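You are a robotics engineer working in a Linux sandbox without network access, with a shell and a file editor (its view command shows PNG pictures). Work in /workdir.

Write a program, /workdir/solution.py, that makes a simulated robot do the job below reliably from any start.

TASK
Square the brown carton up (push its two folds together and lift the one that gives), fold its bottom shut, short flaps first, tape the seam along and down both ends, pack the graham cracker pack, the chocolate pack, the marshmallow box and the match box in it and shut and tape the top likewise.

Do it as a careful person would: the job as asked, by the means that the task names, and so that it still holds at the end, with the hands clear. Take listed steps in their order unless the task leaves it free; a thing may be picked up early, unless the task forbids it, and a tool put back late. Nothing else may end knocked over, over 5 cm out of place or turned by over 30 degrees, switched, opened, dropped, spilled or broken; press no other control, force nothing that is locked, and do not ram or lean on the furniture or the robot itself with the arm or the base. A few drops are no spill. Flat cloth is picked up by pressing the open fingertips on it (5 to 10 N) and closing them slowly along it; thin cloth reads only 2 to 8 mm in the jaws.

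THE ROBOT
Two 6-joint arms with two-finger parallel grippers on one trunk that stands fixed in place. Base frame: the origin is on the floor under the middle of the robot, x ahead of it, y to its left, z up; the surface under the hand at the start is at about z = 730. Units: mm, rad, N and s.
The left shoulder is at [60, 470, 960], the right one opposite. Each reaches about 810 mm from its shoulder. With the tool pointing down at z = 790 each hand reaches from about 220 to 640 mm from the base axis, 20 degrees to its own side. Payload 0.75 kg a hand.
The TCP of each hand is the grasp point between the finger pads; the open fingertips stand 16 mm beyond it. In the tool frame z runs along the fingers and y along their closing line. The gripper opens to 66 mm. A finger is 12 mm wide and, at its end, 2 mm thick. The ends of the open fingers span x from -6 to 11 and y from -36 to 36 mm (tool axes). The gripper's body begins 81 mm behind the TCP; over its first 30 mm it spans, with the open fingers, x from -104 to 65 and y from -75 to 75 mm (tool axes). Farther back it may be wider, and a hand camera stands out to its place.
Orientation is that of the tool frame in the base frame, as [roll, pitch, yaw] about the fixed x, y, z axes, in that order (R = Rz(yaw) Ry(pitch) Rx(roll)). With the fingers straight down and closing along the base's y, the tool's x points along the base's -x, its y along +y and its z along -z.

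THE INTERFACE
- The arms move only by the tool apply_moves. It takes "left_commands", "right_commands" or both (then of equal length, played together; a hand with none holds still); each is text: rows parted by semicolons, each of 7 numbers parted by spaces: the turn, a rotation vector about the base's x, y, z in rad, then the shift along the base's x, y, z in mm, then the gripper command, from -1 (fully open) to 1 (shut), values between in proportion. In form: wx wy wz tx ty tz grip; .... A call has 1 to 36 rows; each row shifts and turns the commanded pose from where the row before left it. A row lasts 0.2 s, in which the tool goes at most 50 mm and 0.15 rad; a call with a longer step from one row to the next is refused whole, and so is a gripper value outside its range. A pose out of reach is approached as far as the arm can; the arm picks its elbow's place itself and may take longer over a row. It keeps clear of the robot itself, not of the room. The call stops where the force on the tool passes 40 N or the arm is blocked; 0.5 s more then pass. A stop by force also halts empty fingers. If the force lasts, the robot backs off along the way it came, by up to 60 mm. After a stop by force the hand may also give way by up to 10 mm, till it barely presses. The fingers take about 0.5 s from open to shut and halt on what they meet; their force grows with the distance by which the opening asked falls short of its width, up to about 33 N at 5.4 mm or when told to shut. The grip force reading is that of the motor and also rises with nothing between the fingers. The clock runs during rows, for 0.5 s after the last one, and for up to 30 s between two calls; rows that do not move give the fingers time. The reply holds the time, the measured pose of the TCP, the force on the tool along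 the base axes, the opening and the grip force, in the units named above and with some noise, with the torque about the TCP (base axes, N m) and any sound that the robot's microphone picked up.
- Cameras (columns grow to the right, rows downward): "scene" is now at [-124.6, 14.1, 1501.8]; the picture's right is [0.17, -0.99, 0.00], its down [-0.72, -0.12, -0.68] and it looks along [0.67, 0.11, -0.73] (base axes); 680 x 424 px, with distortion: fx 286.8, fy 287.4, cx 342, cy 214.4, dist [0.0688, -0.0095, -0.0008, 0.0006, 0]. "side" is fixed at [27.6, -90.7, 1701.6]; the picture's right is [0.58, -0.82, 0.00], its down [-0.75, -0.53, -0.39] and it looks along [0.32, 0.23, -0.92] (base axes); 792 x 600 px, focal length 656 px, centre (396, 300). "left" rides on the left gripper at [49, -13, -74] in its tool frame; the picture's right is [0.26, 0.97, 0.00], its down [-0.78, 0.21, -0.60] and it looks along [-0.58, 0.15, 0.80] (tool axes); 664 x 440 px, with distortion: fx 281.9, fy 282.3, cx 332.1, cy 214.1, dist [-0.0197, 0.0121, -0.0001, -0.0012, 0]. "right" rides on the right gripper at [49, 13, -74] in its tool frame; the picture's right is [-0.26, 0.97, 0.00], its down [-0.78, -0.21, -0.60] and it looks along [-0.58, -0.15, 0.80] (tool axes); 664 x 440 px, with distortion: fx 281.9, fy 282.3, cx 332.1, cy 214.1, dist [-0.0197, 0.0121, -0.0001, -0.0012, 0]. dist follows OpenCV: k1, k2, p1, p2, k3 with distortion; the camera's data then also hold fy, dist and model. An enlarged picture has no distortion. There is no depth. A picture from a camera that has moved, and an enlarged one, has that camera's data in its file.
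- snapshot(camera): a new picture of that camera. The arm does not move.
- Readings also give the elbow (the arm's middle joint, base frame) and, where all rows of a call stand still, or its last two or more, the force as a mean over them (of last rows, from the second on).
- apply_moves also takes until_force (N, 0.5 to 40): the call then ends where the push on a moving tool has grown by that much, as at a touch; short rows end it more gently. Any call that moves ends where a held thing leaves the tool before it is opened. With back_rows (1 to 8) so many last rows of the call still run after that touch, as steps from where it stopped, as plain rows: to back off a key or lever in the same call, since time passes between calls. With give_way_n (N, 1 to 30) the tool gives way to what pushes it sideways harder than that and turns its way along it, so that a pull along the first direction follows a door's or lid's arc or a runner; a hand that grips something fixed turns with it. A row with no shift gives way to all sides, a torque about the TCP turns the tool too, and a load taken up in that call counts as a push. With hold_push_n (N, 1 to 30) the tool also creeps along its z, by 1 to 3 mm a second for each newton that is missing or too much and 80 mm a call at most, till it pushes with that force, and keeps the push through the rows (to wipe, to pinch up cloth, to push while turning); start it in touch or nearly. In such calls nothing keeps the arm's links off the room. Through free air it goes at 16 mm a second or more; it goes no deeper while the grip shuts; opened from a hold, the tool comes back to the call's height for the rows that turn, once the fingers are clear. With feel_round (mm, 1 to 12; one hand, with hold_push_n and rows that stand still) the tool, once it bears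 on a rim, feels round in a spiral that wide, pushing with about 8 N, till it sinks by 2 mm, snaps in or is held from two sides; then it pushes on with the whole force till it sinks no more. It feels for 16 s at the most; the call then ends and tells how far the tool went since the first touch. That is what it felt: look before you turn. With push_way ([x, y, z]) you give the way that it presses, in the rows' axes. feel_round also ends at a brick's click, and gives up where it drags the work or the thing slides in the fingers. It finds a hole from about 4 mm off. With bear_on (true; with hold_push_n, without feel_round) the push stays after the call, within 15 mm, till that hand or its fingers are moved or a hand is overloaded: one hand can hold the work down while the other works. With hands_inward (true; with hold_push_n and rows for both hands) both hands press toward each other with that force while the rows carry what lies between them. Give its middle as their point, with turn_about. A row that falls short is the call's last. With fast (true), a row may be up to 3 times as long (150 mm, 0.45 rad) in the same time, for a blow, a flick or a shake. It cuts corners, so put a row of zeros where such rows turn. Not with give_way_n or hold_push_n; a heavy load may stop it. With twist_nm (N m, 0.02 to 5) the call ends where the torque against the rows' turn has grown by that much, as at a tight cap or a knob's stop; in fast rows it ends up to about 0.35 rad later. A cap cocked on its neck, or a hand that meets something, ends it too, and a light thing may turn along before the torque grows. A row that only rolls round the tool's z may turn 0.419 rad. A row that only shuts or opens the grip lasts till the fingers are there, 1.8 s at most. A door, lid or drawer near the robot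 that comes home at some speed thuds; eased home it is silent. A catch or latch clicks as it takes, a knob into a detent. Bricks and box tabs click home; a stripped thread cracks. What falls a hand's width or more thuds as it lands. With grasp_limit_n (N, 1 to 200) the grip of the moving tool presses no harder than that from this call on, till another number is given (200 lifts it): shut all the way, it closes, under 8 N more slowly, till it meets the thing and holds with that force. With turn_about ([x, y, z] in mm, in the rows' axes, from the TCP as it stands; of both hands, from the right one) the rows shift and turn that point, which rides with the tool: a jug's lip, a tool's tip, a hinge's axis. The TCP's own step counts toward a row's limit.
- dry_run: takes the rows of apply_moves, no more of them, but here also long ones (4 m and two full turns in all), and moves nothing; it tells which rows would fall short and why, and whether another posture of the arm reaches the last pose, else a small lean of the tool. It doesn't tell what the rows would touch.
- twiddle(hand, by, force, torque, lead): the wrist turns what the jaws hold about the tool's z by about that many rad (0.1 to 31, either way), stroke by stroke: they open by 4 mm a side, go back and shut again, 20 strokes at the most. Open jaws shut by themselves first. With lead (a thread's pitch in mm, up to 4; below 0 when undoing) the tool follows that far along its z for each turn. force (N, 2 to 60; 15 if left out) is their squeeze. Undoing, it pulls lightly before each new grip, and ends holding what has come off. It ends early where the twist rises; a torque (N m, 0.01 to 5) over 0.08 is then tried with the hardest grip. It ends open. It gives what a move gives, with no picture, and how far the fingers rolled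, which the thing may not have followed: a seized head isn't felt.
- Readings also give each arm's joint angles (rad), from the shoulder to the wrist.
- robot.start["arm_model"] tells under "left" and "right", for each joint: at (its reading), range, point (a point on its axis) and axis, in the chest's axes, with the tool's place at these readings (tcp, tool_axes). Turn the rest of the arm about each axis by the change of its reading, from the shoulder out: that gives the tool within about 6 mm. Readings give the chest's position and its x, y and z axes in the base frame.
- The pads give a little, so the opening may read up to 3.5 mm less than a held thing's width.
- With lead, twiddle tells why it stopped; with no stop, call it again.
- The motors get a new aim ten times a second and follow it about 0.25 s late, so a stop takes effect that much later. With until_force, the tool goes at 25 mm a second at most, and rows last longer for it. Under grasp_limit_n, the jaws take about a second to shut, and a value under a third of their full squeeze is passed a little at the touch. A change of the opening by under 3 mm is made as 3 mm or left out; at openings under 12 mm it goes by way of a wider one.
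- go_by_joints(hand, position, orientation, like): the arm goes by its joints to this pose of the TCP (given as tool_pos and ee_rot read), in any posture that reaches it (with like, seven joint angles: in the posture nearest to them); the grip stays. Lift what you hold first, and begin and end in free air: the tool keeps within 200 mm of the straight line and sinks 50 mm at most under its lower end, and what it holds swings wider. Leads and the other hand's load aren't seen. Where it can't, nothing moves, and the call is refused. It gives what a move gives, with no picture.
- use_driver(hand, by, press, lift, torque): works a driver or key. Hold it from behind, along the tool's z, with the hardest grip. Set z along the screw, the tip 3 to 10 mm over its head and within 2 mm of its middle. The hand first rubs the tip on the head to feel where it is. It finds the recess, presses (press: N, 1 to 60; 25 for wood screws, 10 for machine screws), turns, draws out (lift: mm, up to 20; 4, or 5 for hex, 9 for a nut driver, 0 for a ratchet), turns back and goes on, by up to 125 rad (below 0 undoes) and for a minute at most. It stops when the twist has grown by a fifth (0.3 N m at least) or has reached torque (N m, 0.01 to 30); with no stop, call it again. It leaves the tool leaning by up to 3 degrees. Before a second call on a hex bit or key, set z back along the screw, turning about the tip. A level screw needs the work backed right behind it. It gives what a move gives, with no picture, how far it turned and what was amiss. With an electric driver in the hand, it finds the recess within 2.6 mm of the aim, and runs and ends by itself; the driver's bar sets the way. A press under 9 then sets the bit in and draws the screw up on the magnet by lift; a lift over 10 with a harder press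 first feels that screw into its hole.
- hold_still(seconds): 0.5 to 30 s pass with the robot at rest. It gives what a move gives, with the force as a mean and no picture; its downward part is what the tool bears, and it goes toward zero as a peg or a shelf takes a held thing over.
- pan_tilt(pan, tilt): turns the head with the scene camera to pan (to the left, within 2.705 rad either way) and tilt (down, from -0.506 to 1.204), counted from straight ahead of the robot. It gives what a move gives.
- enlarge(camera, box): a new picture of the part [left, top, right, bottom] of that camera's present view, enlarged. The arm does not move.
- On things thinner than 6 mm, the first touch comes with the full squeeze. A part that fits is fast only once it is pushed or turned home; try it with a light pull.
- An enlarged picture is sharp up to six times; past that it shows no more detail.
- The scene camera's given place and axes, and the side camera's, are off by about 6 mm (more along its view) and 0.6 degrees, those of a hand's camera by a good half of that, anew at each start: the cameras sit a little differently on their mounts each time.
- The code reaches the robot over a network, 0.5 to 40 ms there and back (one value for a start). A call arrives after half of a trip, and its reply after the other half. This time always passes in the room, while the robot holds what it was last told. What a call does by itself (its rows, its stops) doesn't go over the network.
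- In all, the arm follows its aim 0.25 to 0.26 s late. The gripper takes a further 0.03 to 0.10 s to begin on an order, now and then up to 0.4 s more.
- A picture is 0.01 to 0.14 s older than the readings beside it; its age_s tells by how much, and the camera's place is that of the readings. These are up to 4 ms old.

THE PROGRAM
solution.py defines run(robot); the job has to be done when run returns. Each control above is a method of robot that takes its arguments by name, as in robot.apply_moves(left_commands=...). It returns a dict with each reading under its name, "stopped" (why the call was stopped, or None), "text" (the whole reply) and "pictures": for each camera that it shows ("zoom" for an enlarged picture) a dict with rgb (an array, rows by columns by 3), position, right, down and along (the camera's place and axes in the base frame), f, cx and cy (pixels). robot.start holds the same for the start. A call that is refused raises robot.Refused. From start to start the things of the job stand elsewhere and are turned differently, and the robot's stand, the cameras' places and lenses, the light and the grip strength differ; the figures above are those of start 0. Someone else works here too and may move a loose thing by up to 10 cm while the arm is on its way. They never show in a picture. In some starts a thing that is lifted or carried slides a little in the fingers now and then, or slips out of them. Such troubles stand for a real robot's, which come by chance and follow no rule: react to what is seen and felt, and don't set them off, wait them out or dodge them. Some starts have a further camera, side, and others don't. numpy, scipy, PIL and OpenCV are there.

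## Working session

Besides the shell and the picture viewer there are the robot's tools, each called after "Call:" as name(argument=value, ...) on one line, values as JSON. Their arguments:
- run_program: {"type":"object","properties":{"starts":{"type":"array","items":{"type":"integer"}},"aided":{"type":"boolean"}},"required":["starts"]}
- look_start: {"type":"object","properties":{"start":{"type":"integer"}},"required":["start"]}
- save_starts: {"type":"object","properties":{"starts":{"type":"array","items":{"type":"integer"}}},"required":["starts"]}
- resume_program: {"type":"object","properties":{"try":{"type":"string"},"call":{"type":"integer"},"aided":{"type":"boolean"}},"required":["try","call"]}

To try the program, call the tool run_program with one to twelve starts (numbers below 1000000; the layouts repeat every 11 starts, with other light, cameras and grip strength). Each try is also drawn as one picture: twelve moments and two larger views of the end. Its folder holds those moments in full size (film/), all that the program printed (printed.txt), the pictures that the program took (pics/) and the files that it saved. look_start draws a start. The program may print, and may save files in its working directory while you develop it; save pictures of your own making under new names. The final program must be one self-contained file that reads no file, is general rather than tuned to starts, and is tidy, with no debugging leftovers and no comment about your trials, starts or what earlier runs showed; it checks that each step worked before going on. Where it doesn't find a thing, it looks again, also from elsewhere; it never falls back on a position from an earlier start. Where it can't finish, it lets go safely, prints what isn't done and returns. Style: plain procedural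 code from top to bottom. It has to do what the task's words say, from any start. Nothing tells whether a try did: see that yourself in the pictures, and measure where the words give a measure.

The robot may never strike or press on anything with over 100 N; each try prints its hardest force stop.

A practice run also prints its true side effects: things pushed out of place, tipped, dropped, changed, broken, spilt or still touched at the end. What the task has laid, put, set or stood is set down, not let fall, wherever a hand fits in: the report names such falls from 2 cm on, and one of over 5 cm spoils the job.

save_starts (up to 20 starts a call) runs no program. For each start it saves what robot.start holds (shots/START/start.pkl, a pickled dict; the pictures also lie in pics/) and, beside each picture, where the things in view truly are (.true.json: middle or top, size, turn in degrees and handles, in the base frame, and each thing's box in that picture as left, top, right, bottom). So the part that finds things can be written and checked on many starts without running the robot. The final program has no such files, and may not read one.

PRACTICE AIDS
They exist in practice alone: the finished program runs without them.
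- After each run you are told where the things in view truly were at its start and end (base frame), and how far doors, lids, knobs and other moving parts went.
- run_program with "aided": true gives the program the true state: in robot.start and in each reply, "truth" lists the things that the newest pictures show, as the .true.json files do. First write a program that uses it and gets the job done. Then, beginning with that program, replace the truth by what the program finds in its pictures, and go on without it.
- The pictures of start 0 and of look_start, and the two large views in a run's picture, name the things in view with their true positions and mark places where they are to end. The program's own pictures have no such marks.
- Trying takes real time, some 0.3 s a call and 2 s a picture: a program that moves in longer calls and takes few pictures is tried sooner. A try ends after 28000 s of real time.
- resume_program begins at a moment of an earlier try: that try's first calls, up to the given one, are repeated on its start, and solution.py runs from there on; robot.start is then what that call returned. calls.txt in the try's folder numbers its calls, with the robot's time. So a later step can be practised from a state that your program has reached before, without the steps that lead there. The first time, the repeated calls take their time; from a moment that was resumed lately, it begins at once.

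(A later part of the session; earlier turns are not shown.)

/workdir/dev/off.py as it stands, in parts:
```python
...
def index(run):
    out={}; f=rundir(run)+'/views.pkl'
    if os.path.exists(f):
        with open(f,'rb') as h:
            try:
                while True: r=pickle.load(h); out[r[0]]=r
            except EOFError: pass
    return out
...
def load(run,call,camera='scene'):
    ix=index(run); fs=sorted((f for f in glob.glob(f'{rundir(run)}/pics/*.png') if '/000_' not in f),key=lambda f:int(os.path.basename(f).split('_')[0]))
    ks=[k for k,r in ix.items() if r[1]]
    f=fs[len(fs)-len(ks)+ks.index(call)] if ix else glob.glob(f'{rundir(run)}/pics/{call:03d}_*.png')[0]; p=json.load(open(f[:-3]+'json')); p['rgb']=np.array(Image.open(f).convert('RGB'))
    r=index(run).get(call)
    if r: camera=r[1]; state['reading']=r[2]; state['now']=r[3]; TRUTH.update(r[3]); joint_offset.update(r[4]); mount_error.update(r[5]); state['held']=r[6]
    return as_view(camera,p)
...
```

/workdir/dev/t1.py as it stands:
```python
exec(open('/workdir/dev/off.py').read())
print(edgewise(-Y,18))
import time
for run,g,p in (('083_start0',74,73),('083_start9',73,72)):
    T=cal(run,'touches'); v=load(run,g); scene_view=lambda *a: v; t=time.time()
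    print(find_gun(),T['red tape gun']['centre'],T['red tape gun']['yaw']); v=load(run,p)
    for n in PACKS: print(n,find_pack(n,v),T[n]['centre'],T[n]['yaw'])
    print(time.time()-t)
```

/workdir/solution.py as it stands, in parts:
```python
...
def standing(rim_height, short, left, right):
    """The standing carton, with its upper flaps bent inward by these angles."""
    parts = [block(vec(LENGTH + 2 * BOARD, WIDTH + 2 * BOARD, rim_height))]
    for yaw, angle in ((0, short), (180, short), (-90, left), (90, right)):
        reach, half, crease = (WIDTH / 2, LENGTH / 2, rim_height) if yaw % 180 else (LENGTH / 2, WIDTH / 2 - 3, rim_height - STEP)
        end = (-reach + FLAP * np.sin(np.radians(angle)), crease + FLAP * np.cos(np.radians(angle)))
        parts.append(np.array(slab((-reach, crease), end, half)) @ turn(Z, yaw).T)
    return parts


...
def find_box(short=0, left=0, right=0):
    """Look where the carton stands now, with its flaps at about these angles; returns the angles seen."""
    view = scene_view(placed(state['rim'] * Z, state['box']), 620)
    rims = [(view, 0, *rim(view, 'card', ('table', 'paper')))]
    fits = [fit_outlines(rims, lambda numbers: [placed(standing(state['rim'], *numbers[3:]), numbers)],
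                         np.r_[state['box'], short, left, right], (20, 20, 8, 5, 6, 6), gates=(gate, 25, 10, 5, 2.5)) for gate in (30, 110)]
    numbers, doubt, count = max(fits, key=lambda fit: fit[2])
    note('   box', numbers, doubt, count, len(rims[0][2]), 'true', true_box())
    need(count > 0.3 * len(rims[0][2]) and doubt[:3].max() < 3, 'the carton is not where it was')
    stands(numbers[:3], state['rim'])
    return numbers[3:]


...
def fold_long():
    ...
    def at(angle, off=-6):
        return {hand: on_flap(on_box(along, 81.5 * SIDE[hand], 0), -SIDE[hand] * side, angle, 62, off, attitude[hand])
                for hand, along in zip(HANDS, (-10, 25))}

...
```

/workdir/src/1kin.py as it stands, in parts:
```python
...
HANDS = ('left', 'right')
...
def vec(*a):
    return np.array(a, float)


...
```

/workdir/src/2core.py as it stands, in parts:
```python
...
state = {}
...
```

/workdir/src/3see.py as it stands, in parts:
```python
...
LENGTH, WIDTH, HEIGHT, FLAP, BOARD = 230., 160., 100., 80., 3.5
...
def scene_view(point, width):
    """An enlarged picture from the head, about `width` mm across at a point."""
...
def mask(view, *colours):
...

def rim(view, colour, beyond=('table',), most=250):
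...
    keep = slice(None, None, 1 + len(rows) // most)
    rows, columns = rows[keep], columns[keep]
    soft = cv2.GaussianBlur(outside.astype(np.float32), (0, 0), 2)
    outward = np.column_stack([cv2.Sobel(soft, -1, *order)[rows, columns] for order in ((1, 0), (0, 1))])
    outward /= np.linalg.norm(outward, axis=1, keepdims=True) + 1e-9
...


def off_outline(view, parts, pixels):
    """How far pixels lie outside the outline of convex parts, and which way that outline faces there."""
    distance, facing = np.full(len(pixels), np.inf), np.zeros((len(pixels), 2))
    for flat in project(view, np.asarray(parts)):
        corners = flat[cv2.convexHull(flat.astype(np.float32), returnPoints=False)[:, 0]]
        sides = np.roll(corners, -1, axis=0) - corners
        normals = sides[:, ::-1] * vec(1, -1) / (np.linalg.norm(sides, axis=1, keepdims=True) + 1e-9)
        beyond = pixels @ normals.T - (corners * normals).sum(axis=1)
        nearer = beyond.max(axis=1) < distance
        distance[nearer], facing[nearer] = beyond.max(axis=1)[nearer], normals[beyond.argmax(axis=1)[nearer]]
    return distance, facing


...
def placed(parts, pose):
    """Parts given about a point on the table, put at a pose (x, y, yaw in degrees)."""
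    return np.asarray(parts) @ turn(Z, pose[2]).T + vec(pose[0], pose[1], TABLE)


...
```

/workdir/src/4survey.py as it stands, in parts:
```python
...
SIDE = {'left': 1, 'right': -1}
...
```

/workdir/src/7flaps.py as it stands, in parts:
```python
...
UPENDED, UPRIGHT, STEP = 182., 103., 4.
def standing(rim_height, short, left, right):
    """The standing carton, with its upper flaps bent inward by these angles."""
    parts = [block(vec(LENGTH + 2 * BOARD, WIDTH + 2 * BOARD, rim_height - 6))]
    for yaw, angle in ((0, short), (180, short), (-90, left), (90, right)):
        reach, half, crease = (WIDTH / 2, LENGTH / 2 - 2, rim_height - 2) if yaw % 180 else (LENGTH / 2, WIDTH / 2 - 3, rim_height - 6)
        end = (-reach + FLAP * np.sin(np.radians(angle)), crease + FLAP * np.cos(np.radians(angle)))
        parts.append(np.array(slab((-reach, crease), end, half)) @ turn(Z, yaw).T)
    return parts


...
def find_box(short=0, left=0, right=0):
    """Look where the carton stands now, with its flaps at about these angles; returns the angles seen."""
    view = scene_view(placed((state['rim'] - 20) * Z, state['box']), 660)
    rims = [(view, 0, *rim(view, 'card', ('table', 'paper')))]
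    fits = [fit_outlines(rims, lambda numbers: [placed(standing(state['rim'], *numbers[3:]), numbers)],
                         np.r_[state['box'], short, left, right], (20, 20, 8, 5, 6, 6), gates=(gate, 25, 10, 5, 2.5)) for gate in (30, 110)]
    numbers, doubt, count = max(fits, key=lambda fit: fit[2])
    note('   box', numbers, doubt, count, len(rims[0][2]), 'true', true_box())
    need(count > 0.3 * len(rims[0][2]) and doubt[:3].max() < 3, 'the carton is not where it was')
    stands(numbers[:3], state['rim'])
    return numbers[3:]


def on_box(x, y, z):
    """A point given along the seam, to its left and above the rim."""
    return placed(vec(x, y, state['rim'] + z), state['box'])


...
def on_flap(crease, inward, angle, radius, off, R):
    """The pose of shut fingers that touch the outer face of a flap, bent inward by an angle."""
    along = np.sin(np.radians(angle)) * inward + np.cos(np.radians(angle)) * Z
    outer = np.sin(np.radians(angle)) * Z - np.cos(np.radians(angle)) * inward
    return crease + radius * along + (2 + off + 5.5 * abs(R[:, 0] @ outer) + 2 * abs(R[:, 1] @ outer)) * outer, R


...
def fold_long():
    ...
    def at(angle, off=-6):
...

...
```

View /workdir/pics/m.png

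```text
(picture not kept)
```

```bash
cd /workdir && python3 - <<'E'
s=open('src/3see.py').read()
a=s.index("def rim("); b=s.index("def off_outline")
s=s[:a]+'''def rim(view, colour, beyond=('table',), most=250):
    """Pixels where other colours end near a colour, each with its outward direction."""
    outside = cv2.morphologyEx(mask(view, *beyond), cv2.MORPH_OPEN, np.ones((5, 5)))
    near = cv2.dilate(cv2.morphologyEx(mask(view, colour), cv2.MORPH_OPEN, np.ones((3, 3))), np.ones((9, 9)))
    rows, columns = np.nonzero(near & outside & ~cv2.erode(outside, np.ones((3, 3))))
    keep = slice(None, None, 1 + len(rows) // most)
    rows, columns = rows[keep], columns[keep]
    soft = cv2.GaussianBlur(outside.astype(np.float32), (0, 0), 2)
    outward = np.column_stack([cv2.Sobel(soft, -1, *order)[rows, columns] for order in ((1, 0), (0, 1))])
    outward /= np.linalg.norm(outward, axis=1, keepdims=True) + 1e-9
    return np.column_stack([columns, rows]) + 0.5 - 0.8 * outward, outward


'''+s[b:]
open('src/3see.py','w').write(s)
s=open('src/7flaps.py').read()
s=s.replace("WIDTH + 2 * BOARD, rim_height))]","WIDTH + 2 * BOARD, rim_height - 6))]")
s=s.replace("(WIDTH / 2, LENGTH / 2, rim_height) if yaw % 180 else (LENGTH / 2, WIDTH / 2 - 3, rim_height - STEP)","(WIDTH / 2, LENGTH / 2 - 2, rim_height - 2) if yaw % 180 else (LENGTH / 2, WIDTH / 2 - 3, rim_height - 6)")
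s=s.replace("""        return {hand: on_flap(on_box(along, 81.5 * SIDE[hand], 0), -SIDE[hand] * side, angle, 62, off, attitude[hand])
                for hand, along in zip(HANDS, (-10, 25))}""","""        return {hand: on_flap(on_box(15, 81.5 * SIDE[hand], 0), -SIDE[hand] * side, angle, 62, off, attitude[hand]) for hand in HANDS}""")
s=s.replace("scene_view(placed(state['rim'] * Z, state['box']), 620)","scene_view(placed((state['rim'] - 20) * Z, state['box']), 660)")
open('src/7flaps.py','w').write(s)
E
cat > dev/t2.py <<'E'
exec(open('/workdir/dev/off.py').read())
run='085_start8'; ks=[k for k,r in index(run).items() if r[1]=='scene']
for k,a in zip([ks[i] for i in (0,2,3,5)],((0,0,0),(87,0,0),(87,0,0),(87,90,90))):
    v=load(run,k); scene_view=lambda *a: v; t=state['now']['brown carton inside']; true=np.r_[t['top'][:2],(t['yaw']+90)%180-90]
    state.update(rim=182,box=true+vec(6,-6,2)); find_box(*a)
E
python3 -W ignore dev/t2.py | cut -c1-130; python3 -W ignore dev/t1.py | grep locate
```

```text
   box [377.5 -52.3 -45.3  -0.9  -1.8  -1. ] [1.  0.9 0.6 1.  1.2 2.3] 122 220 true [379.0, -48.0] -45 
   box [379.9 -53.2 -44.3  87.   -1.6  -0.7] [1.  0.8 0.5 5.  1.  1.2] 115 226 true [381.0, -49.0] -44 
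   box [ 364.  -121.2  -12.    87.1    0.7   -3.3] [1.  0.8 0.3 4.9 0.8 0.7] 116 248 true [364.0, -119.0] -12 lbf=87 rbf=86
   box [ 360.6 -126.9   -5.9   87.    89.8   90.3] [1.8 0.5 0.4 5.  2.9 2.2] 75 227 true [364.0, -123.0] -6 bbf=90 btf=2 fbf=90 lb
   locate scene red [ 483.5 -444.2   15.5] [0.3 0.3 0.2] 471 [97.  0.]
   locate scene purple [387.9 176.3 101. ] [0.3 0.5 0.5] 172 [74.  1.]
   locate scene yellow [543.2 143.9 139.3] [0.6 0.5 1.2] 210 [91.  0.]
   locate scene green [299.6 340.9 108.8] [0.3 0.5 0.5] 196 [88.  3.]
   locate scene pink [479.8 313.   30.4] [0.5 0.4 0.6] 185 [95.  0.]
   locate scene red [ 515.  -465.6    8.5] [0.4 0.3 0.3] 425 [95.  1.]
   locate scene purple [379.2 245.5  91.5] [0.3 0.4 0.5] 244 [71.  1.]
   locate scene yellow [540.   76.6  75.9] [0.6 0.6 1.2] 161 [89.  1.]
   locate scene green [298.3 314.8  79.2] [0.3 0.5 0.4] 162 [79. 10.]
   locate scene pink [544.3 271.8 117.3] [0.7 0.6 1. ] 169 [95.  0.]
```

```bash
cd /workdir; wc -l src/*.py dev/*.py; cat src/1kin.py src/2core.py
```

```text
    99 src/1kin.py
   285 src/2core.py
   186 src/3see.py
    66 src/4survey.py
   151 src/5things.py
   145 src/6square.py
   146 src/7flaps.py
    59 src/9dev.py
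    13 dev/build.py
    41 dev/cal1.py
    38 dev/cal2.py
    23 dev/cal3.py
    25 dev/cal4.py
    22 dev/col.py
   243 dev/core.py
    81 dev/dbg.py
    17 dev/e1.py
     5 dev/e10.py
    17 dev/e11.py
     4 dev/e12.py
     6 dev/e13.py
    12 dev/e14.py
    10 dev/e15.py
    18 dev/e16.py
    18 dev/e17.py
     9 dev/e18.py
    17 dev/e19.py
     9 dev/e2.py
    25 dev/e20.py
    26 dev/e21.py
    12 dev/e22.py
    28 dev/e23.py
    14 dev/e24.py
    15 dev/e25.py
    22 dev/e26.py
    12 dev/e27.py
    10 dev/e28.py
    28 dev/e29.py
    31 dev/e3.py
    12 dev/e30.py
    15 dev/e31.py
    24 dev/e32.py
    11 dev/e33.py
     3 dev/e34.py
    21 dev/e35.py
    12 dev/e36.py
    18 dev/e37.py
    34 dev/e4.py
    12 dev/e5.py
     7 dev/e6.py
    18 dev/e7.py
    10 dev/e8.py
     6 dev/e9.py
    26 dev/fit1.py
    29 dev/fit2.py
    28 dev/flip.py
    55 dev/fold.py
    29 dev/geo.py
    39 dev/gn.py
    33 dev/gn2.py
    90 dev/kin.py
    21 dev/lay.py
   119 dev/lib0.py
    42 dev/mock.py
    11 dev/mont.py
    36 dev/off.py
    16 dev/scan1.py
    26 dev/scan2.py
    42 dev/sq.py
    22 dev/sq2.py
    39 dev/stubs.py
     8 dev/t1.py
     5 dev/t2.py
    20 dev/tp.py
    61 dev/two.py
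    25 dev/up.py
    20 dev/x1.py
     5 dev/x2.py
  3038 total
import cv2
import numpy as np
from scipy.optimize import least_squares
from scipy.spatial.transform import Rotation

HANDS = ('left', 'right')
X, Y, Z = np.eye(3)
SHOULDER = {'left': np.array([60., 470., 960.]), 'right': np.array([60., -470., 960.])}
JOINT_SIGN = {'left': np.array([-1, 1, 1, -1, 1, -1]), 'right': np.ones(6)}
JOINT_LOW = np.array([-3.03, -1.79, 0.06, -3.03, -1.81, -3.03])
JOINT_HIGH = np.array([3.03, 1.20, 3.08, 3.03, 2.17, 3.03])
UPPER_ARM, ELBOW_LEAN, FOREARM, WRIST = 305.85, 0.196, 300., 199.7
TIP = 16.
DECK_FRONT, DECK_TOP = 190., 836.
HAND_HULL = np.array([[0, 34, 16], [0, -34, 16], [0, 75, -90], [0, -75, -90], [-104, 0, -100], [65, 0, -85],
                      [0, 35, -200], [0, -35, -200], [35, 0, -200], [-35, 0, -200]], float)
HAND_POINTS = np.array([a + (b - a) * t for a in HAND_HULL for b in HAND_HULL for t in (0, 0.25, 0.5)])
TOOL_IN_WRIST = np.array([[0., 0., 1.], [0., 1., 0.], [-1., 0., 0.]])

joint_offset = {hand: np.zeros(6) for hand in HANDS}


def vec(*a):
    return np.array(a, float)


def unit(v):
    return np.asarray(v, float) / np.linalg.norm(v)


def about(axis, angle):
    """Rotation by an angle in rad about a unit axis."""
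    x, y, z = axis
    k = np.array([[0, -z, y], [z, 0, -x], [-y, x, 0]])
    return np.eye(3) + np.sin(angle) * k + (1 - np.cos(angle)) * k @ k


def turn(axis, degrees):
    return about(axis, np.radians(degrees))


def rotvec(R):
    return Rotation.from_matrix(R).as_rotvec()


def rotation(v):
    return cv2.Rodrigues(np.asarray(v, float))[0]


def wrap(a):
    return (a + np.pi) % (2 * np.pi) - np.pi


def forward(hand, q):
    upper = about(Z, q[0]) @ about(Y, q[1] + ELBOW_LEAN)
    fore = about(Z, q[0]) @ about(Y, q[1] + q[2] - np.pi / 2)
    R = fore @ about(X, q[3]) @ about(Y, q[4]) @ about(X, q[5]) @ TOOL_IN_WRIST
    return SHOULDER[hand] + UPPER_ARM * upper[:, 2] + FOREARM * fore[:, 0] + WRIST * R[:, 2], R


def inverse(hand, p, R, like):
    """Joint angles for a pose, in the posture nearest to `like`; None where there are none."""
    w = p - WRIST * R[:, 2] - SHOULDER[hand]
    d = np.linalg.norm(w)
    hull = p + HAND_HULL @ R.T
    if not 120 < d < UPPER_ARM + FOREARM - 3 or np.any((hull[:, 0] < DECK_FRONT) & (hull[:, 2] < DECK_TOP)):
        return None
    heading = np.arctan2(w[1], w[0])
    lean = np.arctan2(np.hypot(w[0], w[1]), w[2])
    at_shoulder = np.arccos((UPPER_ARM ** 2 + d * d - FOREARM ** 2) / (2 * UPPER_ARM * d))
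    at_elbow = np.arccos((UPPER_ARM ** 2 + FOREARM ** 2 - d * d) / (2 * UPPER_ARM * FOREARM))
    q1 = lean - at_shoulder - ELBOW_LEAN
    q2 = np.pi - at_elbow + ELBOW_LEAN
    M = (about(Z, heading) @ about(Y, q1 + q2 - np.pi / 2)).T @ R @ TOOL_IN_WRIST.T
    q4 = np.arccos(np.clip(M[0, 0], -1, 1))
    q3, q5 = np.arctan2(M[1, 0], -M[2, 0]), np.arctan2(M[0, 1], M[0, 2])
    q = vec(heading, q1, q2, q3, q4, q5)
    if like is not None:
        wrists = [like[3:] + wrap(wrist - like[3:]) for wrist in (q[3:], vec(q3 + np.pi, -q4, q5 + np.pi))]
        q[3:] = min(wrists, key=lambda wrist: np.abs(wrist - like[3:]).sum())
    motors = q - joint_offset[hand]
    return q if np.all(motors > JOINT_LOW) and np.all(motors < JOINT_HIGH) else None


def follow(hand, tips, R, q):
    """The next posture on a path; where the wrist is nearly straight, the tool may lean a little off."""
    wanted = R
    for _ in range(4):
        reached = inverse(hand, tips - TIP * R[:, 2], R, q)
        if reached is None or abs(reached[3] - q[3]) < 0.3:
            break
        roll = q[3] + np.clip(reached[3] - q[3], -0.2, 0.2)
        fore = about(Z, reached[0]) @ about(Y, reached[1] + reached[2] - np.pi / 2) @ about(X, roll)
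        bend = np.arctan2(-fore[:, 2] @ wanted[:, 2], fore[:, 0] @ wanted[:, 2])
        rest = (fore @ about(Y, bend)).T @ wanted @ TOOL_IN_WRIST.T
        R = fore @ about(Y, bend) @ about(X, np.arctan2(rest[2, 1], rest[1, 1])) @ TOOL_IN_WRIST
    if reached is None or np.abs(reached - q).max() > 0.5 or R[:, 2] @ wanted[:, 2] < 0.99:
        return None
    return reached


# ---------------------------------------------------------------- moving the arms

TABLE, LEAFLET_FOOT = 730., 590.
DOWN = np.diag([-1., 1., -1.])
state = {}


class Trouble(Exception):
    """A step cannot be done."""


def frame(z, y):
    """Tool orientation with the fingers along z, closing as nearly along y as can be."""
    z = unit(z)
    y = unit(y - z * (y @ z))
    return np.column_stack([np.cross(y, z), y, z])


def leaning(toward, degrees):
    """Finger direction: down, with the tips ahead in a level direction."""
    return -Z * np.cos(np.radians(degrees)) + toward * np.sin(np.radians(degrees))


def read_pose(hand):
    """The TCP's pose as the motors tell it."""
    reading = state['reading']
    return np.array(reading[hand + '_tool_pos']), Rotation.from_euler('xyz', reading[hand + '_ee_rot']).as_matrix()


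def read_joints(hand):
    rough = np.array(state['reading'][hand + '_joint angles'])[[0, 1, 3, 4, 5, 6]] * JOINT_SIGN[hand]
    fine = inverse(hand, *read_pose(hand), rough)
    return rough if fine is None or np.abs(fine - rough).max() > 0.01 else fine


def joints(hand):
    return read_joints(hand) + joint_offset[hand]


def tip_pose(hand):
    """Where the fingertips' end is, and the tool's orientation."""
    p, R = forward(hand, joints(hand))
    return p + TIP * R[:, 2], R


def tip(hand):
    return tip_pose(hand)[0]


def force(hand):
    return np.array(state['reading'][hand + '_contact_force'])


def gap(hand):
    return state['reading'][hand + '_finger_gap']


def aim(hand):
    """The fingertip pose that the hand was last sent to."""
    p, R = forward(hand, state[hand]['q'])
    return p + TIP * R[:, 2], R


def lag(hand):
    """How far the fingertips are held back from their aim."""
    return aim(hand)[0] - tip(hand)


def with_play(hand):
    """The joint command that brings a joint to its aim against friction and sag."""
    arm = state[hand]
    q = arm['q']
    p, R = forward(hand, q)
    elbow = UPPER_ARM * np.sin(q[1] + ELBOW_LEAN) / 100
    load = np.linalg.norm((p - 100 * R[:, 2] - SHOULDER[hand])[:2]) / 100
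    up = vec(3.5, 11.5 - 4.9 * elbow - 0.4 * load, -1.5, 4, 10, 4) / 1000
    down = vec(-3, -9.5 - 6.5 * elbow - 4 * load, -19, -4, 0, -4) / 1000
    command = q - joint_offset[hand] + arm['trim'] + (up + down) / 2 + arm['way'] * (up - down) / 2
    return np.clip(command, JOINT_LOW, JOINT_HIGH)


def next_rows(hands):
    """The rows that take the hands' commanded poses to their joint commands."""
    steps = {}
    for hand in hands:
        arm = state[hand]
        p, R = forward(hand, with_play(hand))
        steps[hand] = np.r_[rotvec(R @ arm['sent'][1].T), p - arm['sent'][0]]
        arm['sent'] = p, R
    count = 1 + int(max(max(np.linalg.norm(s[:3]) / 0.148, np.linalg.norm(s[3:]) / 49) for s in steps.values()))
    return {hand: [' '.join('%.5f' % v for v in np.r_[s / count, np.clip(1 - state[hand]['gap'] / 33, -1, 1)])] * count
            for hand, s in steps.items()}


def take_over(hand):
    """Give the hand a known commanded pose, where it has come to rest."""
    p, R = read_pose(hand)
    p = p + 3 * Z
    try:
        state['reading'] = state['robot'].go_by_joints(hand=hand, position=list(p),
                                                       orientation=list(state['reading'][hand + '_ee_rot']))
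    except state['robot'].Refused:
        pass
    state[hand].update(q=joints(hand), way=np.zeros(6), trim=np.zeros(6), sent=(p, R))


def send(rows, **options):
    """Play rows for one or both hands; True unless the robot stopped them."""
    for first in range(0, len(next(iter(rows.values()))), 36):
        commands = {hand + '_commands': ';'.join(r[first:first + 36]) for hand, r in rows.items()}
        state['reading'] = state['robot'].apply_moves(**commands, **options)
        if state['reading']['stopped'] or 'out of reach' in state['reading']['text']:
            note('   STOP', state['reading']['stopped'] or 'out of reach')
            for hand in HANDS:
                take_over(hand)
            return False
    return True


def plan(paths, step, start=None):
    """Joint angles, row by row, along straight lines through fingertip poses; None if out of reach."""
    q = {hand: state[hand]['q'] if start is None else start[hand] for hand in paths}
    planned = {hand: [] for hand in paths}
    for k in range(max(len(path) for path in paths.values())):
        legs, count = {}, 1
        for hand, path in paths.items():
            p, R = forward(hand, q[hand])
            p = p + TIP * R[:, 2]
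            goal, attitude = path[min(k, len(path) - 1)]
            legs[hand] = p, R, goal - p, rotvec(attitude @ R.T)
            count = max(count, np.linalg.norm(goal - p) / step, np.linalg.norm(legs[hand][3]) * 330 / step)
        count = int(np.ceil(count - 1e-3))
        for hand, (p, R, shift, spin) in legs.items():
            for part in np.arange(1, count + 1) / count:
                attitude = rotation(spin * part) @ R
                reached = follow(hand, p + shift * part, attitude, q[hand])
                if reached is None:
                    note('   unreachable', hand, p + shift * part, attitude[:, 2], np.round(q[hand], 2).tolist()) if start is None and step < 30 else 0
                    return None
                q[hand] = reached
                planned[hand].append(reached)
    return planned


def play(planned, **options):
    rows = {hand: [] for hand in planned}
    for postures in zip(*planned.values()):
        for hand, q in zip(planned, postures):
            arm = state[hand]
            change = q - arm['q']
            arm['way'] = np.clip(arm['way'] + change / 0.001, -1, 1)
            arm['trim'] = arm['trim'] * np.exp(-np.abs(change).max() / 0.5)
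            arm['q'] = q
        for hand, more in next_rows(planned).items():
            rows[hand] += more
    return send(rows, **options)


def move(left=None, right=None, step=30., **options):
    """Move one or both hands through fingertip poses (position, orientation), in step with each other."""
    paths = {hand: path if isinstance(path, list) else [path]
             for hand, path in zip(HANDS, (left, right)) if path is not None}
    planned = plan(paths, step)
    if planned is None:
        raise Trouble('a pose is out of reach')
    return play(planned, **options)


def go(hand, path, step=30., **options):
    return move(**{hand: path}, step=step, **options)


def shift(hand, by, step=30.):
    p, R = aim(hand)
    return go(hand, (p + by, R), step)


def settle(*hands, within=1.0):
    """Trim the joint commands of free hands till the tips read where they were sent."""
    for _ in range(5):
        astray = [hand for hand in hands if np.linalg.norm(tip(hand) - aim(hand)[0]) > within]
        for hand in astray:
            arm = state[hand]
            error = np.clip(arm['q'] - joints(hand), -0.03, 0.03)
            off = np.abs(error) > vec(1, 1, 1.3, 3, 2.5, 8) * within / 1000
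            onward = error * arm['way'] > 0
            arm['trim'] = arm['trim'] + off * error * np.where(onward, 0.9, 0.4)
            arm['way'] = np.where(off, np.sign(error), arm['way'])
        if not astray or not send(next_rows(astray)):
            return


def creep(ways, most, give=4., step=2.):
    """Advance hands, each along its own way, till they bear on something; whether all did."""
    for _ in range(int(most / step)):
        if not move(**{hand: (aim(hand)[0] + step * way, aim(hand)[1]) for hand, way in ways.items()}):
            return False
        ways = {hand: way for hand, way in ways.items() if lag(hand) @ way < give}
        if not ways:
            return True
    return False


def raised(pose, height):
    return pose[0] + height * Z, pose[1]


def together(poses):
    """Paths for both hands from a list of poses for both."""
    return {hand: [pose[hand] for pose in poses] for hand in HANDS}


def need(condition, trouble):
    if not condition:
        raise Trouble(trouble)


def jaws(left=None, right=None, **options):
    """Set the openings, in mm."""
    openings = {hand: opening for hand, opening in zip(HANDS, (left, right)) if opening is not None}
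    for hand, opening in openings.items():
        state[hand]['gap'] = opening
    return send(next_rows(openings), **options)


def posture(hand, pose, like=None):
    """Joint angles for a fingertip pose, with the wrist bent its usual way; None if out of reach."""
    p, R = pose
    return inverse(hand, p - TIP * R[:, 2], R, like)


def blend(start, goal):
    """Postures, row by row, along a straight line in joint space."""
    count = 1 + int(np.abs((goal - start) * vec(15, 15, 12, 8, 8, 8)).max())
    return list(np.linspace(start, goal, count + 1)[1:])


def swing(left=None, right=None, like=None):
    """Go through free air to fingertip poses, along straight lines in joint space."""
    goals = {hand: posture(hand, pose, like) for hand, pose in zip(HANDS, (left, right)) if pose is not None}
    if any(q is None for q in goals.values()):
        raise Trouble('a pose is out of reach')
    count = 1 + int(max(np.abs((q - state[hand]['q']) * vec(15, 15, 12, 8, 8, 8)).max() for hand, q in goals.items()))
    return play({hand: list(np.linspace(state[hand]['q'], q, count + 1)[1:]) for hand, q in goals.items()})


def begin(robot):
    state.update(robot=robot, reading=robot.start, full={hand: [0, 0, *robot.start['pictures'][hand]['rgb'].shape[1::-1]] for hand in HANDS})
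    for hand in HANDS:
        state[hand] = {'gap': 66. if gap(hand) > 63 else max(gap(hand) - 8, 0)}
        take_over(hand)


def clear(hand, postures):
    """Whether the hand stays off the carton, and well above the table, in all these postures."""
    for q in postures:
        p, R = forward(hand, q)
        hull = p + HAND_POINTS @ R.T
        if np.any(hull[:, 2] < TABLE + 68) or np.any((hull[:, 0] < DECK_FRONT) & (hull[:, 2] < DECK_TOP)):
            return False
        if np.any((hull[:, 0] > LEAFLET_FOOT + 0.7 * (hull[:, 2] - TABLE)) & (np.abs(hull[:, 1] + 90) < 300)):
            return False
        if 'bulk' in state:
            middle, seam, size = state['bulk']
            local = (hull - middle) @ np.column_stack([seam, np.cross(Z, seam), Z])
            if np.any(np.all(np.abs(local) < size + 12, axis=1)):
                return False
    return True


def travel(hand, pose, like=None):
    """Go to a fingertip pose, over the carton and the things on the table."""
    start, goal = state[hand]['q'], posture(hand, pose, like)
    if goal is None:
        raise Trouble('a pose is out of reach')
    for first, last in sorted(((a, b) for a in range(0, 300, 40) for b in range(0, 300, 40)), key=sum):
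        rise = plan({hand: [(aim(hand)[0] + first * Z, aim(hand)[1])]}, 30.)
        sink = plan({hand: [(pose[0] + last * Z, pose[1])]}, 30., {hand: goal})
        if rise and sink:
            across = blend(rise[hand][-1], sink[hand][-1])
            if clear(hand, across):
                return play({hand: (rise[hand] if first else []) + across + (sink[hand][-2::-1] + [goal] if last else [])})
    raise Trouble('the %s hand finds no free way' % hand)
```

```bash
cd /workdir; cat src/3see.py src/4survey.py
```

```text
# ---------------------------------------------------------------- seeing

# hue from, hue to (degrees, counted on past 360), saturation from, saturation to, least brightness
COLOURS = {'card': (18, 48, 0.25, 0.64, 0.18), 'table': (60, 150, 0.09, 0.31, 0.11), 'paper': (0, 360, 0, 0.2, 0.5),
           'green': (70, 135, 0.35, 1, 0.12), 'purple': (250, 322, 0.25, 1, 0.12), 'pink': (322, 368, 0.18, 0.56, 0.35),
           'yellow': (35, 58, 0.62, 1, 0.3), 'red': (350, 374, 0.58, 1, 0.15), 'roll': (15, 36, 0.68, 1, 0.15)}
TABLE_TINT = np.float32([0.894, 1, 0.793])
CORNERS = np.array([[x, y, z] for x in (-0.5, 0.5) for y in (-0.5, 0.5) for z in (-0.5, 0.5)])
MOUNT_SPREAD = {'left': vec(2.5, 2.5, 5, 0.005, 0.005, 0.005), 'right': vec(2.5, 2.5, 5, 0.005, 0.005, 0.005),
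                'scene': vec(4, 4, 8, 0.008, 0.008, 0.008)}
OFFSET_SPREAD = np.radians([0.7, 0.5, 0.5, 2.5, 2, 2.5])

LENGTH, WIDTH, HEIGHT, FLAP, BOARD = 230., 160., 100., 80., 3.5

mount_error = {camera: np.zeros(6) for camera in MOUNT_SPREAD}
balance = {}


def as_view(camera, picture):
    """A picture with its colours balanced on the table, and with what is needed to place its camera."""
    view = dict(picture, camera=camera, place=np.array(picture['position']),
                axes=np.column_stack([picture['right'], picture['down'], picture['along']]))
    rgb = cv2.GaussianBlur(picture['rgb'].astype(np.float32) / 255, (0, 0), 0.8)
    hue, saturation, brightness = cv2.split(cv2.cvtColor(rgb, cv2.COLOR_RGB2HSV))
    table = rgb[(hue > 56) & (hue < 175) & (saturation > 0.08) & (saturation < 0.36) & (brightness > 0.15)]
    if len(table) > 0.05 * hue.size:
        balance[camera] = TABLE_TINT / np.median(table / table[:, 1:2], axis=0)
    view['hsv'] = cv2.cvtColor(rgb * balance.get(camera, 1), cv2.COLOR_RGB2HSV)
    if camera in HANDS:
        p, R = read_pose(camera)
        view.update(joints=read_joints(camera), place=R.T @ (view['place'] - p), axes=R.T @ view['axes'])
    return view


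def eye(view):
    """The calibrated place and axes of the camera that took a view."""
    camera = view['camera']
    error = mount_error[camera]
    place, axes = view['place'] + view['axes'] @ error[:3], view['axes'] @ rotation(error[3:])
    if camera in HANDS:
        p, R = forward(camera, view['joints'] + joint_offset[camera])
        return p + R @ place, R @ axes
    return place, axes


def project(view, points):
    place, axes = eye(view)
    local = (points - place) @ axes
    return local[..., :2] / np.maximum(local[..., 2:], 15) * view['f'] + vec(view['cx'], view['cy'])


def hand_view(hand):
    reply = state['robot'].enlarge(camera=hand, box=state['full'][hand])
    return as_view(hand, reply['pictures']['zoom'])


def scene_view(point, width):
    """An enlarged picture from the head, about `width` mm across at a point."""
    whole = state['scene']
    rows, columns = whole['rgb'].shape[:2]
    half = min(width * whole['f'] / np.linalg.norm(point - whole['place']), columns) / 2 * vec(1, rows / columns)
    middle = np.clip(project(whole, point), half, vec(columns, rows) - half)
    reply = state['robot'].enlarge(camera='scene', box=[int(v) for v in np.r_[middle - half, middle + half]])
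    return as_view('scene', reply['pictures']['zoom'])


def mask(view, *colours):
    hue, saturation, brightness = cv2.split(view['hsv'])
    found = np.zeros(hue.shape, bool)
    for colour in colours:
        first, last, pale, strong, dark = COLOURS[colour]
        found |= ((hue - first) % 360 <= last - first) & (saturation >= pale) & (saturation <= strong) & (brightness >= dark)
    return found.astype(np.uint8)


def rim(view, colour, beyond=('table',), most=250):
    """Pixels where other colours end near a colour, each with its outward direction."""
    outside = cv2.morphologyEx(mask(view, *beyond), cv2.MORPH_OPEN, np.ones((5, 5)))
    near = cv2.dilate(cv2.morphologyEx(mask(view, colour), cv2.MORPH_OPEN, np.ones((3, 3))), np.ones((9, 9)))
    rows, columns = np.nonzero(near & outside & ~cv2.erode(outside, np.ones((3, 3))))
    keep = slice(None, None, 1 + len(rows) // most)
    rows, columns = rows[keep], columns[keep]
    soft = cv2.GaussianBlur(outside.astype(np.float32), (0, 0), 2)
    outward = np.column_stack([cv2.Sobel(soft, -1, *order)[rows, columns] for order in ((1, 0), (0, 1))])
    outward /= np.linalg.norm(outward, axis=1, keepdims=True) + 1e-9
    return np.column_stack([columns, rows]) + 0.5 - 0.8 * outward, outward


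def off_outline(view, parts, pixels):
    """How far pixels lie outside the outline of convex parts, and which way that outline faces there."""
    distance, facing = np.full(len(pixels), np.inf), np.zeros((len(pixels), 2))
    for flat in project(view, np.asarray(parts)):
        corners = flat[cv2.convexHull(flat.astype(np.float32), returnPoints=False)[:, 0]]
        sides = np.roll(corners, -1, axis=0) - corners
        normals = sides[:, ::-1] * vec(1, -1) / (np.linalg.norm(sides, axis=1, keepdims=True) + 1e-9)
        beyond = pixels @ normals.T - (corners * normals).sum(axis=1)
        nearer = beyond.max(axis=1) < distance
        distance[nearer], facing[nearer] = beyond.max(axis=1)[nearer], normals[beyond.argmax(axis=1)[nearer]]
    return distance, facing


def fit_outlines(rims, shapes, guess, spread, gates=(40, 15, 5, 2.5)):
    """Fit numbers to rims (view, shape's name, pixels, outward); shapes(numbers) gives the parts under each name.

    Returns the numbers, their uncertainty and how many pixels agree."""
    guess, spread = np.asarray(guess, float), np.asarray(spread, float)
    scaled = np.zeros(len(guess))
    for gate in gates:
        parts, kept = shapes(guess + spread * scaled), []
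        for view, name, pixels, outward in rims:
            distance, facing = off_outline(view, parts[name], pixels)
            kept.append((view, name, pixels[(np.abs(distance) < gate) & ((facing * outward).sum(axis=1) > 0.7)]))

        def misses(numbers):
            parts = shapes(guess + spread * numbers)
            distance = np.concatenate([off_outline(view, parts[name], pixels)[0] for view, name, pixels in kept])
            return np.r_[np.sign(distance) * np.sqrt(np.log1p((5 * distance / gate) ** 2)) * gate / 15, numbers]

        solved = least_squares(misses, scaled, diff_step=None, max_nfev=12, ftol=1e-3, method='trf')
        scaled = solved.x
    doubt = spread * np.sqrt(np.diag(np.linalg.inv(solved.jac.T @ solved.jac)))
    shapes(guess + spread * scaled)
    return guess + spread * scaled, doubt, sum(len(pixels) for _, _, pixels in kept)


def placed(parts, pose):
    """Parts given about a point on the table, put at a pose (x, y, yaw in degrees)."""
    return np.asarray(parts) @ turn(Z, pose[2]).T + vec(pose[0], pose[1], TABLE)


def slab(start, end, half):
    """A board that runs from one (x, z) to another, with its inner face there, `half` to either side in y."""
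    along = unit(np.subtract(end, start))
    return [[x - along[1] * t, y, z + along[0] * t] for x, z in (start, end) for y in (-half, half) for t in (0, BOARD)]


def lying(angle):
    """The tube on its side, about its left fold, with the short walls at an angle to the table."""
    left, low, rise = vec(0, BOARD), vec(LENGTH, BOARD), WIDTH * vec(np.cos(np.radians(angle)), np.sin(np.radians(angle)))
    return [slab(low, left, 132.5), slab(left, left + rise, 128.5), slab(left + rise, low + rise, 132.5), slab(low + rise, low, 128.5)]


def block(size, middle=None):
    return CORNERS * size + (size[2] / 2 * Z if middle is None else middle)


def share(view, parts, *colours):
    """How much of the parts' picture has one of these colours."""
    inside = np.zeros(view['rgb'].shape[:2], np.uint8)
    for flat in project(view, np.asarray(parts)):
        cv2.fillConvexPoly(inside, cv2.convexHull(np.clip(flat, -5000, 5000).astype(np.int32)), 1)
    return (cv2.medianBlur(mask(view, *colours), 9) & inside).sum() / max(inside.sum(), 1)


def blobs(view, colour, height, fill=9):
    """Patches of a colour on the table, the largest first, as (middle, long and short side, yaw of the long side)."""
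    grid = np.stack(np.meshgrid(np.arange(150, 800, 2.), np.arange(-720, 520, 2.), [TABLE + height]), axis=-1)[:, :, 0]
    pixels = (project(view, grid) - 0.5).astype(np.float32)
    plan_view = cv2.remap(mask(view, colour), pixels[..., 0], pixels[..., 1], cv2.INTER_NEAREST)
    plan_view = cv2.morphologyEx(plan_view, cv2.MORPH_OPEN, np.ones((3, 3), np.uint8))
    plan_view = cv2.morphologyEx(plan_view, cv2.MORPH_CLOSE, np.ones((fill, fill), np.uint8))
    found = []
    for contour in sorted(cv2.findContours(plan_view, cv2.RETR_EXTERNAL, cv2.CHAIN_APPROX_SIMPLE)[0], key=cv2.contourArea)[::-1]:
        middle, sides, yaw = cv2.minAreaRect(contour)
        found.append((grid[0, 0, :2] + 2 * vec(*middle), 2 * max(sides), 2 * min(sides), yaw + 90 * (sides[1] > sides[0])))
    return found


def calibrate(views, flat):
    """Find the joints' offsets and the cameras' mounts from views of the flat carton; returns its pose."""
    def shapes(numbers):
        for k, hand in enumerate(HANDS):
            joint_offset[hand] = numbers[3 + 6 * k:9 + 6 * k]
        for k, camera in enumerate(MOUNT_SPREAD):
            mount_error[camera] = numbers[15 + 6 * k:21 + 6 * k]
        return {'flat': placed(lying(2), numbers)}

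    rims = []
    for view in views:
        pixels, outward = rim(view, 'card', most=5000)
        near = np.nonzero(np.abs(off_outline(view, placed(lying(2), flat), pixels)[0]) < 70)[0]
        rims.append((view, 'flat', pixels[near[::1 + len(near) // 140]], outward[near[::1 + len(near) // 140]]))
    spread = np.r_[15, 15, 2, OFFSET_SPREAD, OFFSET_SPREAD, np.concatenate(list(MOUNT_SPREAD.values()))]
    return fit_outlines(rims, shapes, np.r_[flat, np.zeros(30)], spread, gates=(60, 30, 15, 8, 4, 2.5))


# ---------------------------------------------------------------- taking stock

PARKED = {'left': (vec(260, 520, 1050), DOWN), 'right': (vec(260, -520, 1050), DOWN)}
LENS = {'left': vec(49, -13, -74), 'right': vec(49, 13, -74)}
GAZE = {'left': vec(-0.40, 0.10, 0.91), 'right': vec(-0.40, -0.10, 0.91)}
SIDE = {'left': 1, 'right': -1}


def park(*hands):
    for hand in hands:
        if np.linalg.norm(aim(hand)[0] - PARKED[hand][0]) > 5:
            travel(hand, PARKED[hand])


def viewpoint(hand, place, target, roll):
    """The fingertip pose that puts a hand's camera at a place, with a target in the free part of its picture."""
    R = frame(target - place, Y) @ turn(Z, roll) @ frame(GAZE[hand], Y).T
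    return place + R @ (TIP * Z - LENS[hand]), R


def find_flat():
    """The flat carton's pose: the middle of its left fold, and the yaw of the way to the right one."""
    view = scene_view(vec(400, -60, TABLE), 900)
    for middle, long, short, yaw in blobs(view, 'card', 8, fill=5):
        if 340 < long < 440 and 190 < short < 310:
            yaw = yaw % 180 - 180
            guess = np.r_[middle - 195 * (turn(Z, yaw) @ X)[:2], yaw]
            pose, _, count = fit_outlines([(view, 'flat', *rim(view, 'card'))], lambda pose: {'flat': placed(lying(2), pose)},
                                          guess, (20, 20, 5))
            if count > 60:
                return pose, view
    raise Trouble('the flat carton is not in sight')


def survey():
    """Look at the flat carton from many postures, to learn where the hands and the cameras truly are."""
    jaws(66, 66)
    park(*HANDS)
    state['robot'].pan_tilt(pan=-0.04, tilt=0.9)
    state['scene'] = as_view('scene', state['robot'].snapshot(camera='scene')['pictures']['scene'])
    for _ in range(3):
        flat, overview = find_flat()
        middle, views = placed(195 * X, flat), [overview]
        for hand in HANDS:
            places = [vec(x, SIDE[hand] * y, z) for x, y, z in ((250, 0, 1020), (300, 170, 1040), (460, 120, 1060), (390, -40, 1080))]
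            poses = [viewpoint(hand, place, middle, roll) for place in places for roll in range(0, 360, 45)]
            options = [q for q in (posture(hand, pose) for pose in poses) if q is not None and clear(hand, [q])]
            chosen = options[:1]
            while len(chosen) < 10:
                chosen.append(max(options, key=lambda q: min(np.abs((q - c) * vec(2, 2, 2, 2, 2, 1)).sum() for c in chosen)))
            while chosen:
                chosen.sort(key=lambda q: -np.abs(q - state[hand]['q']).max())
                way = blend(state[hand]['q'], chosen.pop())
                if clear(hand, way) and play({hand: way}):
                    views.append(hand_view(hand))
            park(hand)
        if np.abs(find_flat()[0] - flat).max() < 6:
            break
    numbers, doubt, count = calibrate(views, flat)
    note('calibrated', len(views), count, 'flat', numbers[:3], 'offsets', np.degrees(numbers[3:15]), 'scene', numbers[27:30], np.degrees(numbers[30:]))
    for hand in HANDS:
        state[hand]['q'] = state[hand]['q'] + joint_offset[hand]
    if count < 40 * len(views):
        raise Trouble('the cameras do not agree about the carton')
```

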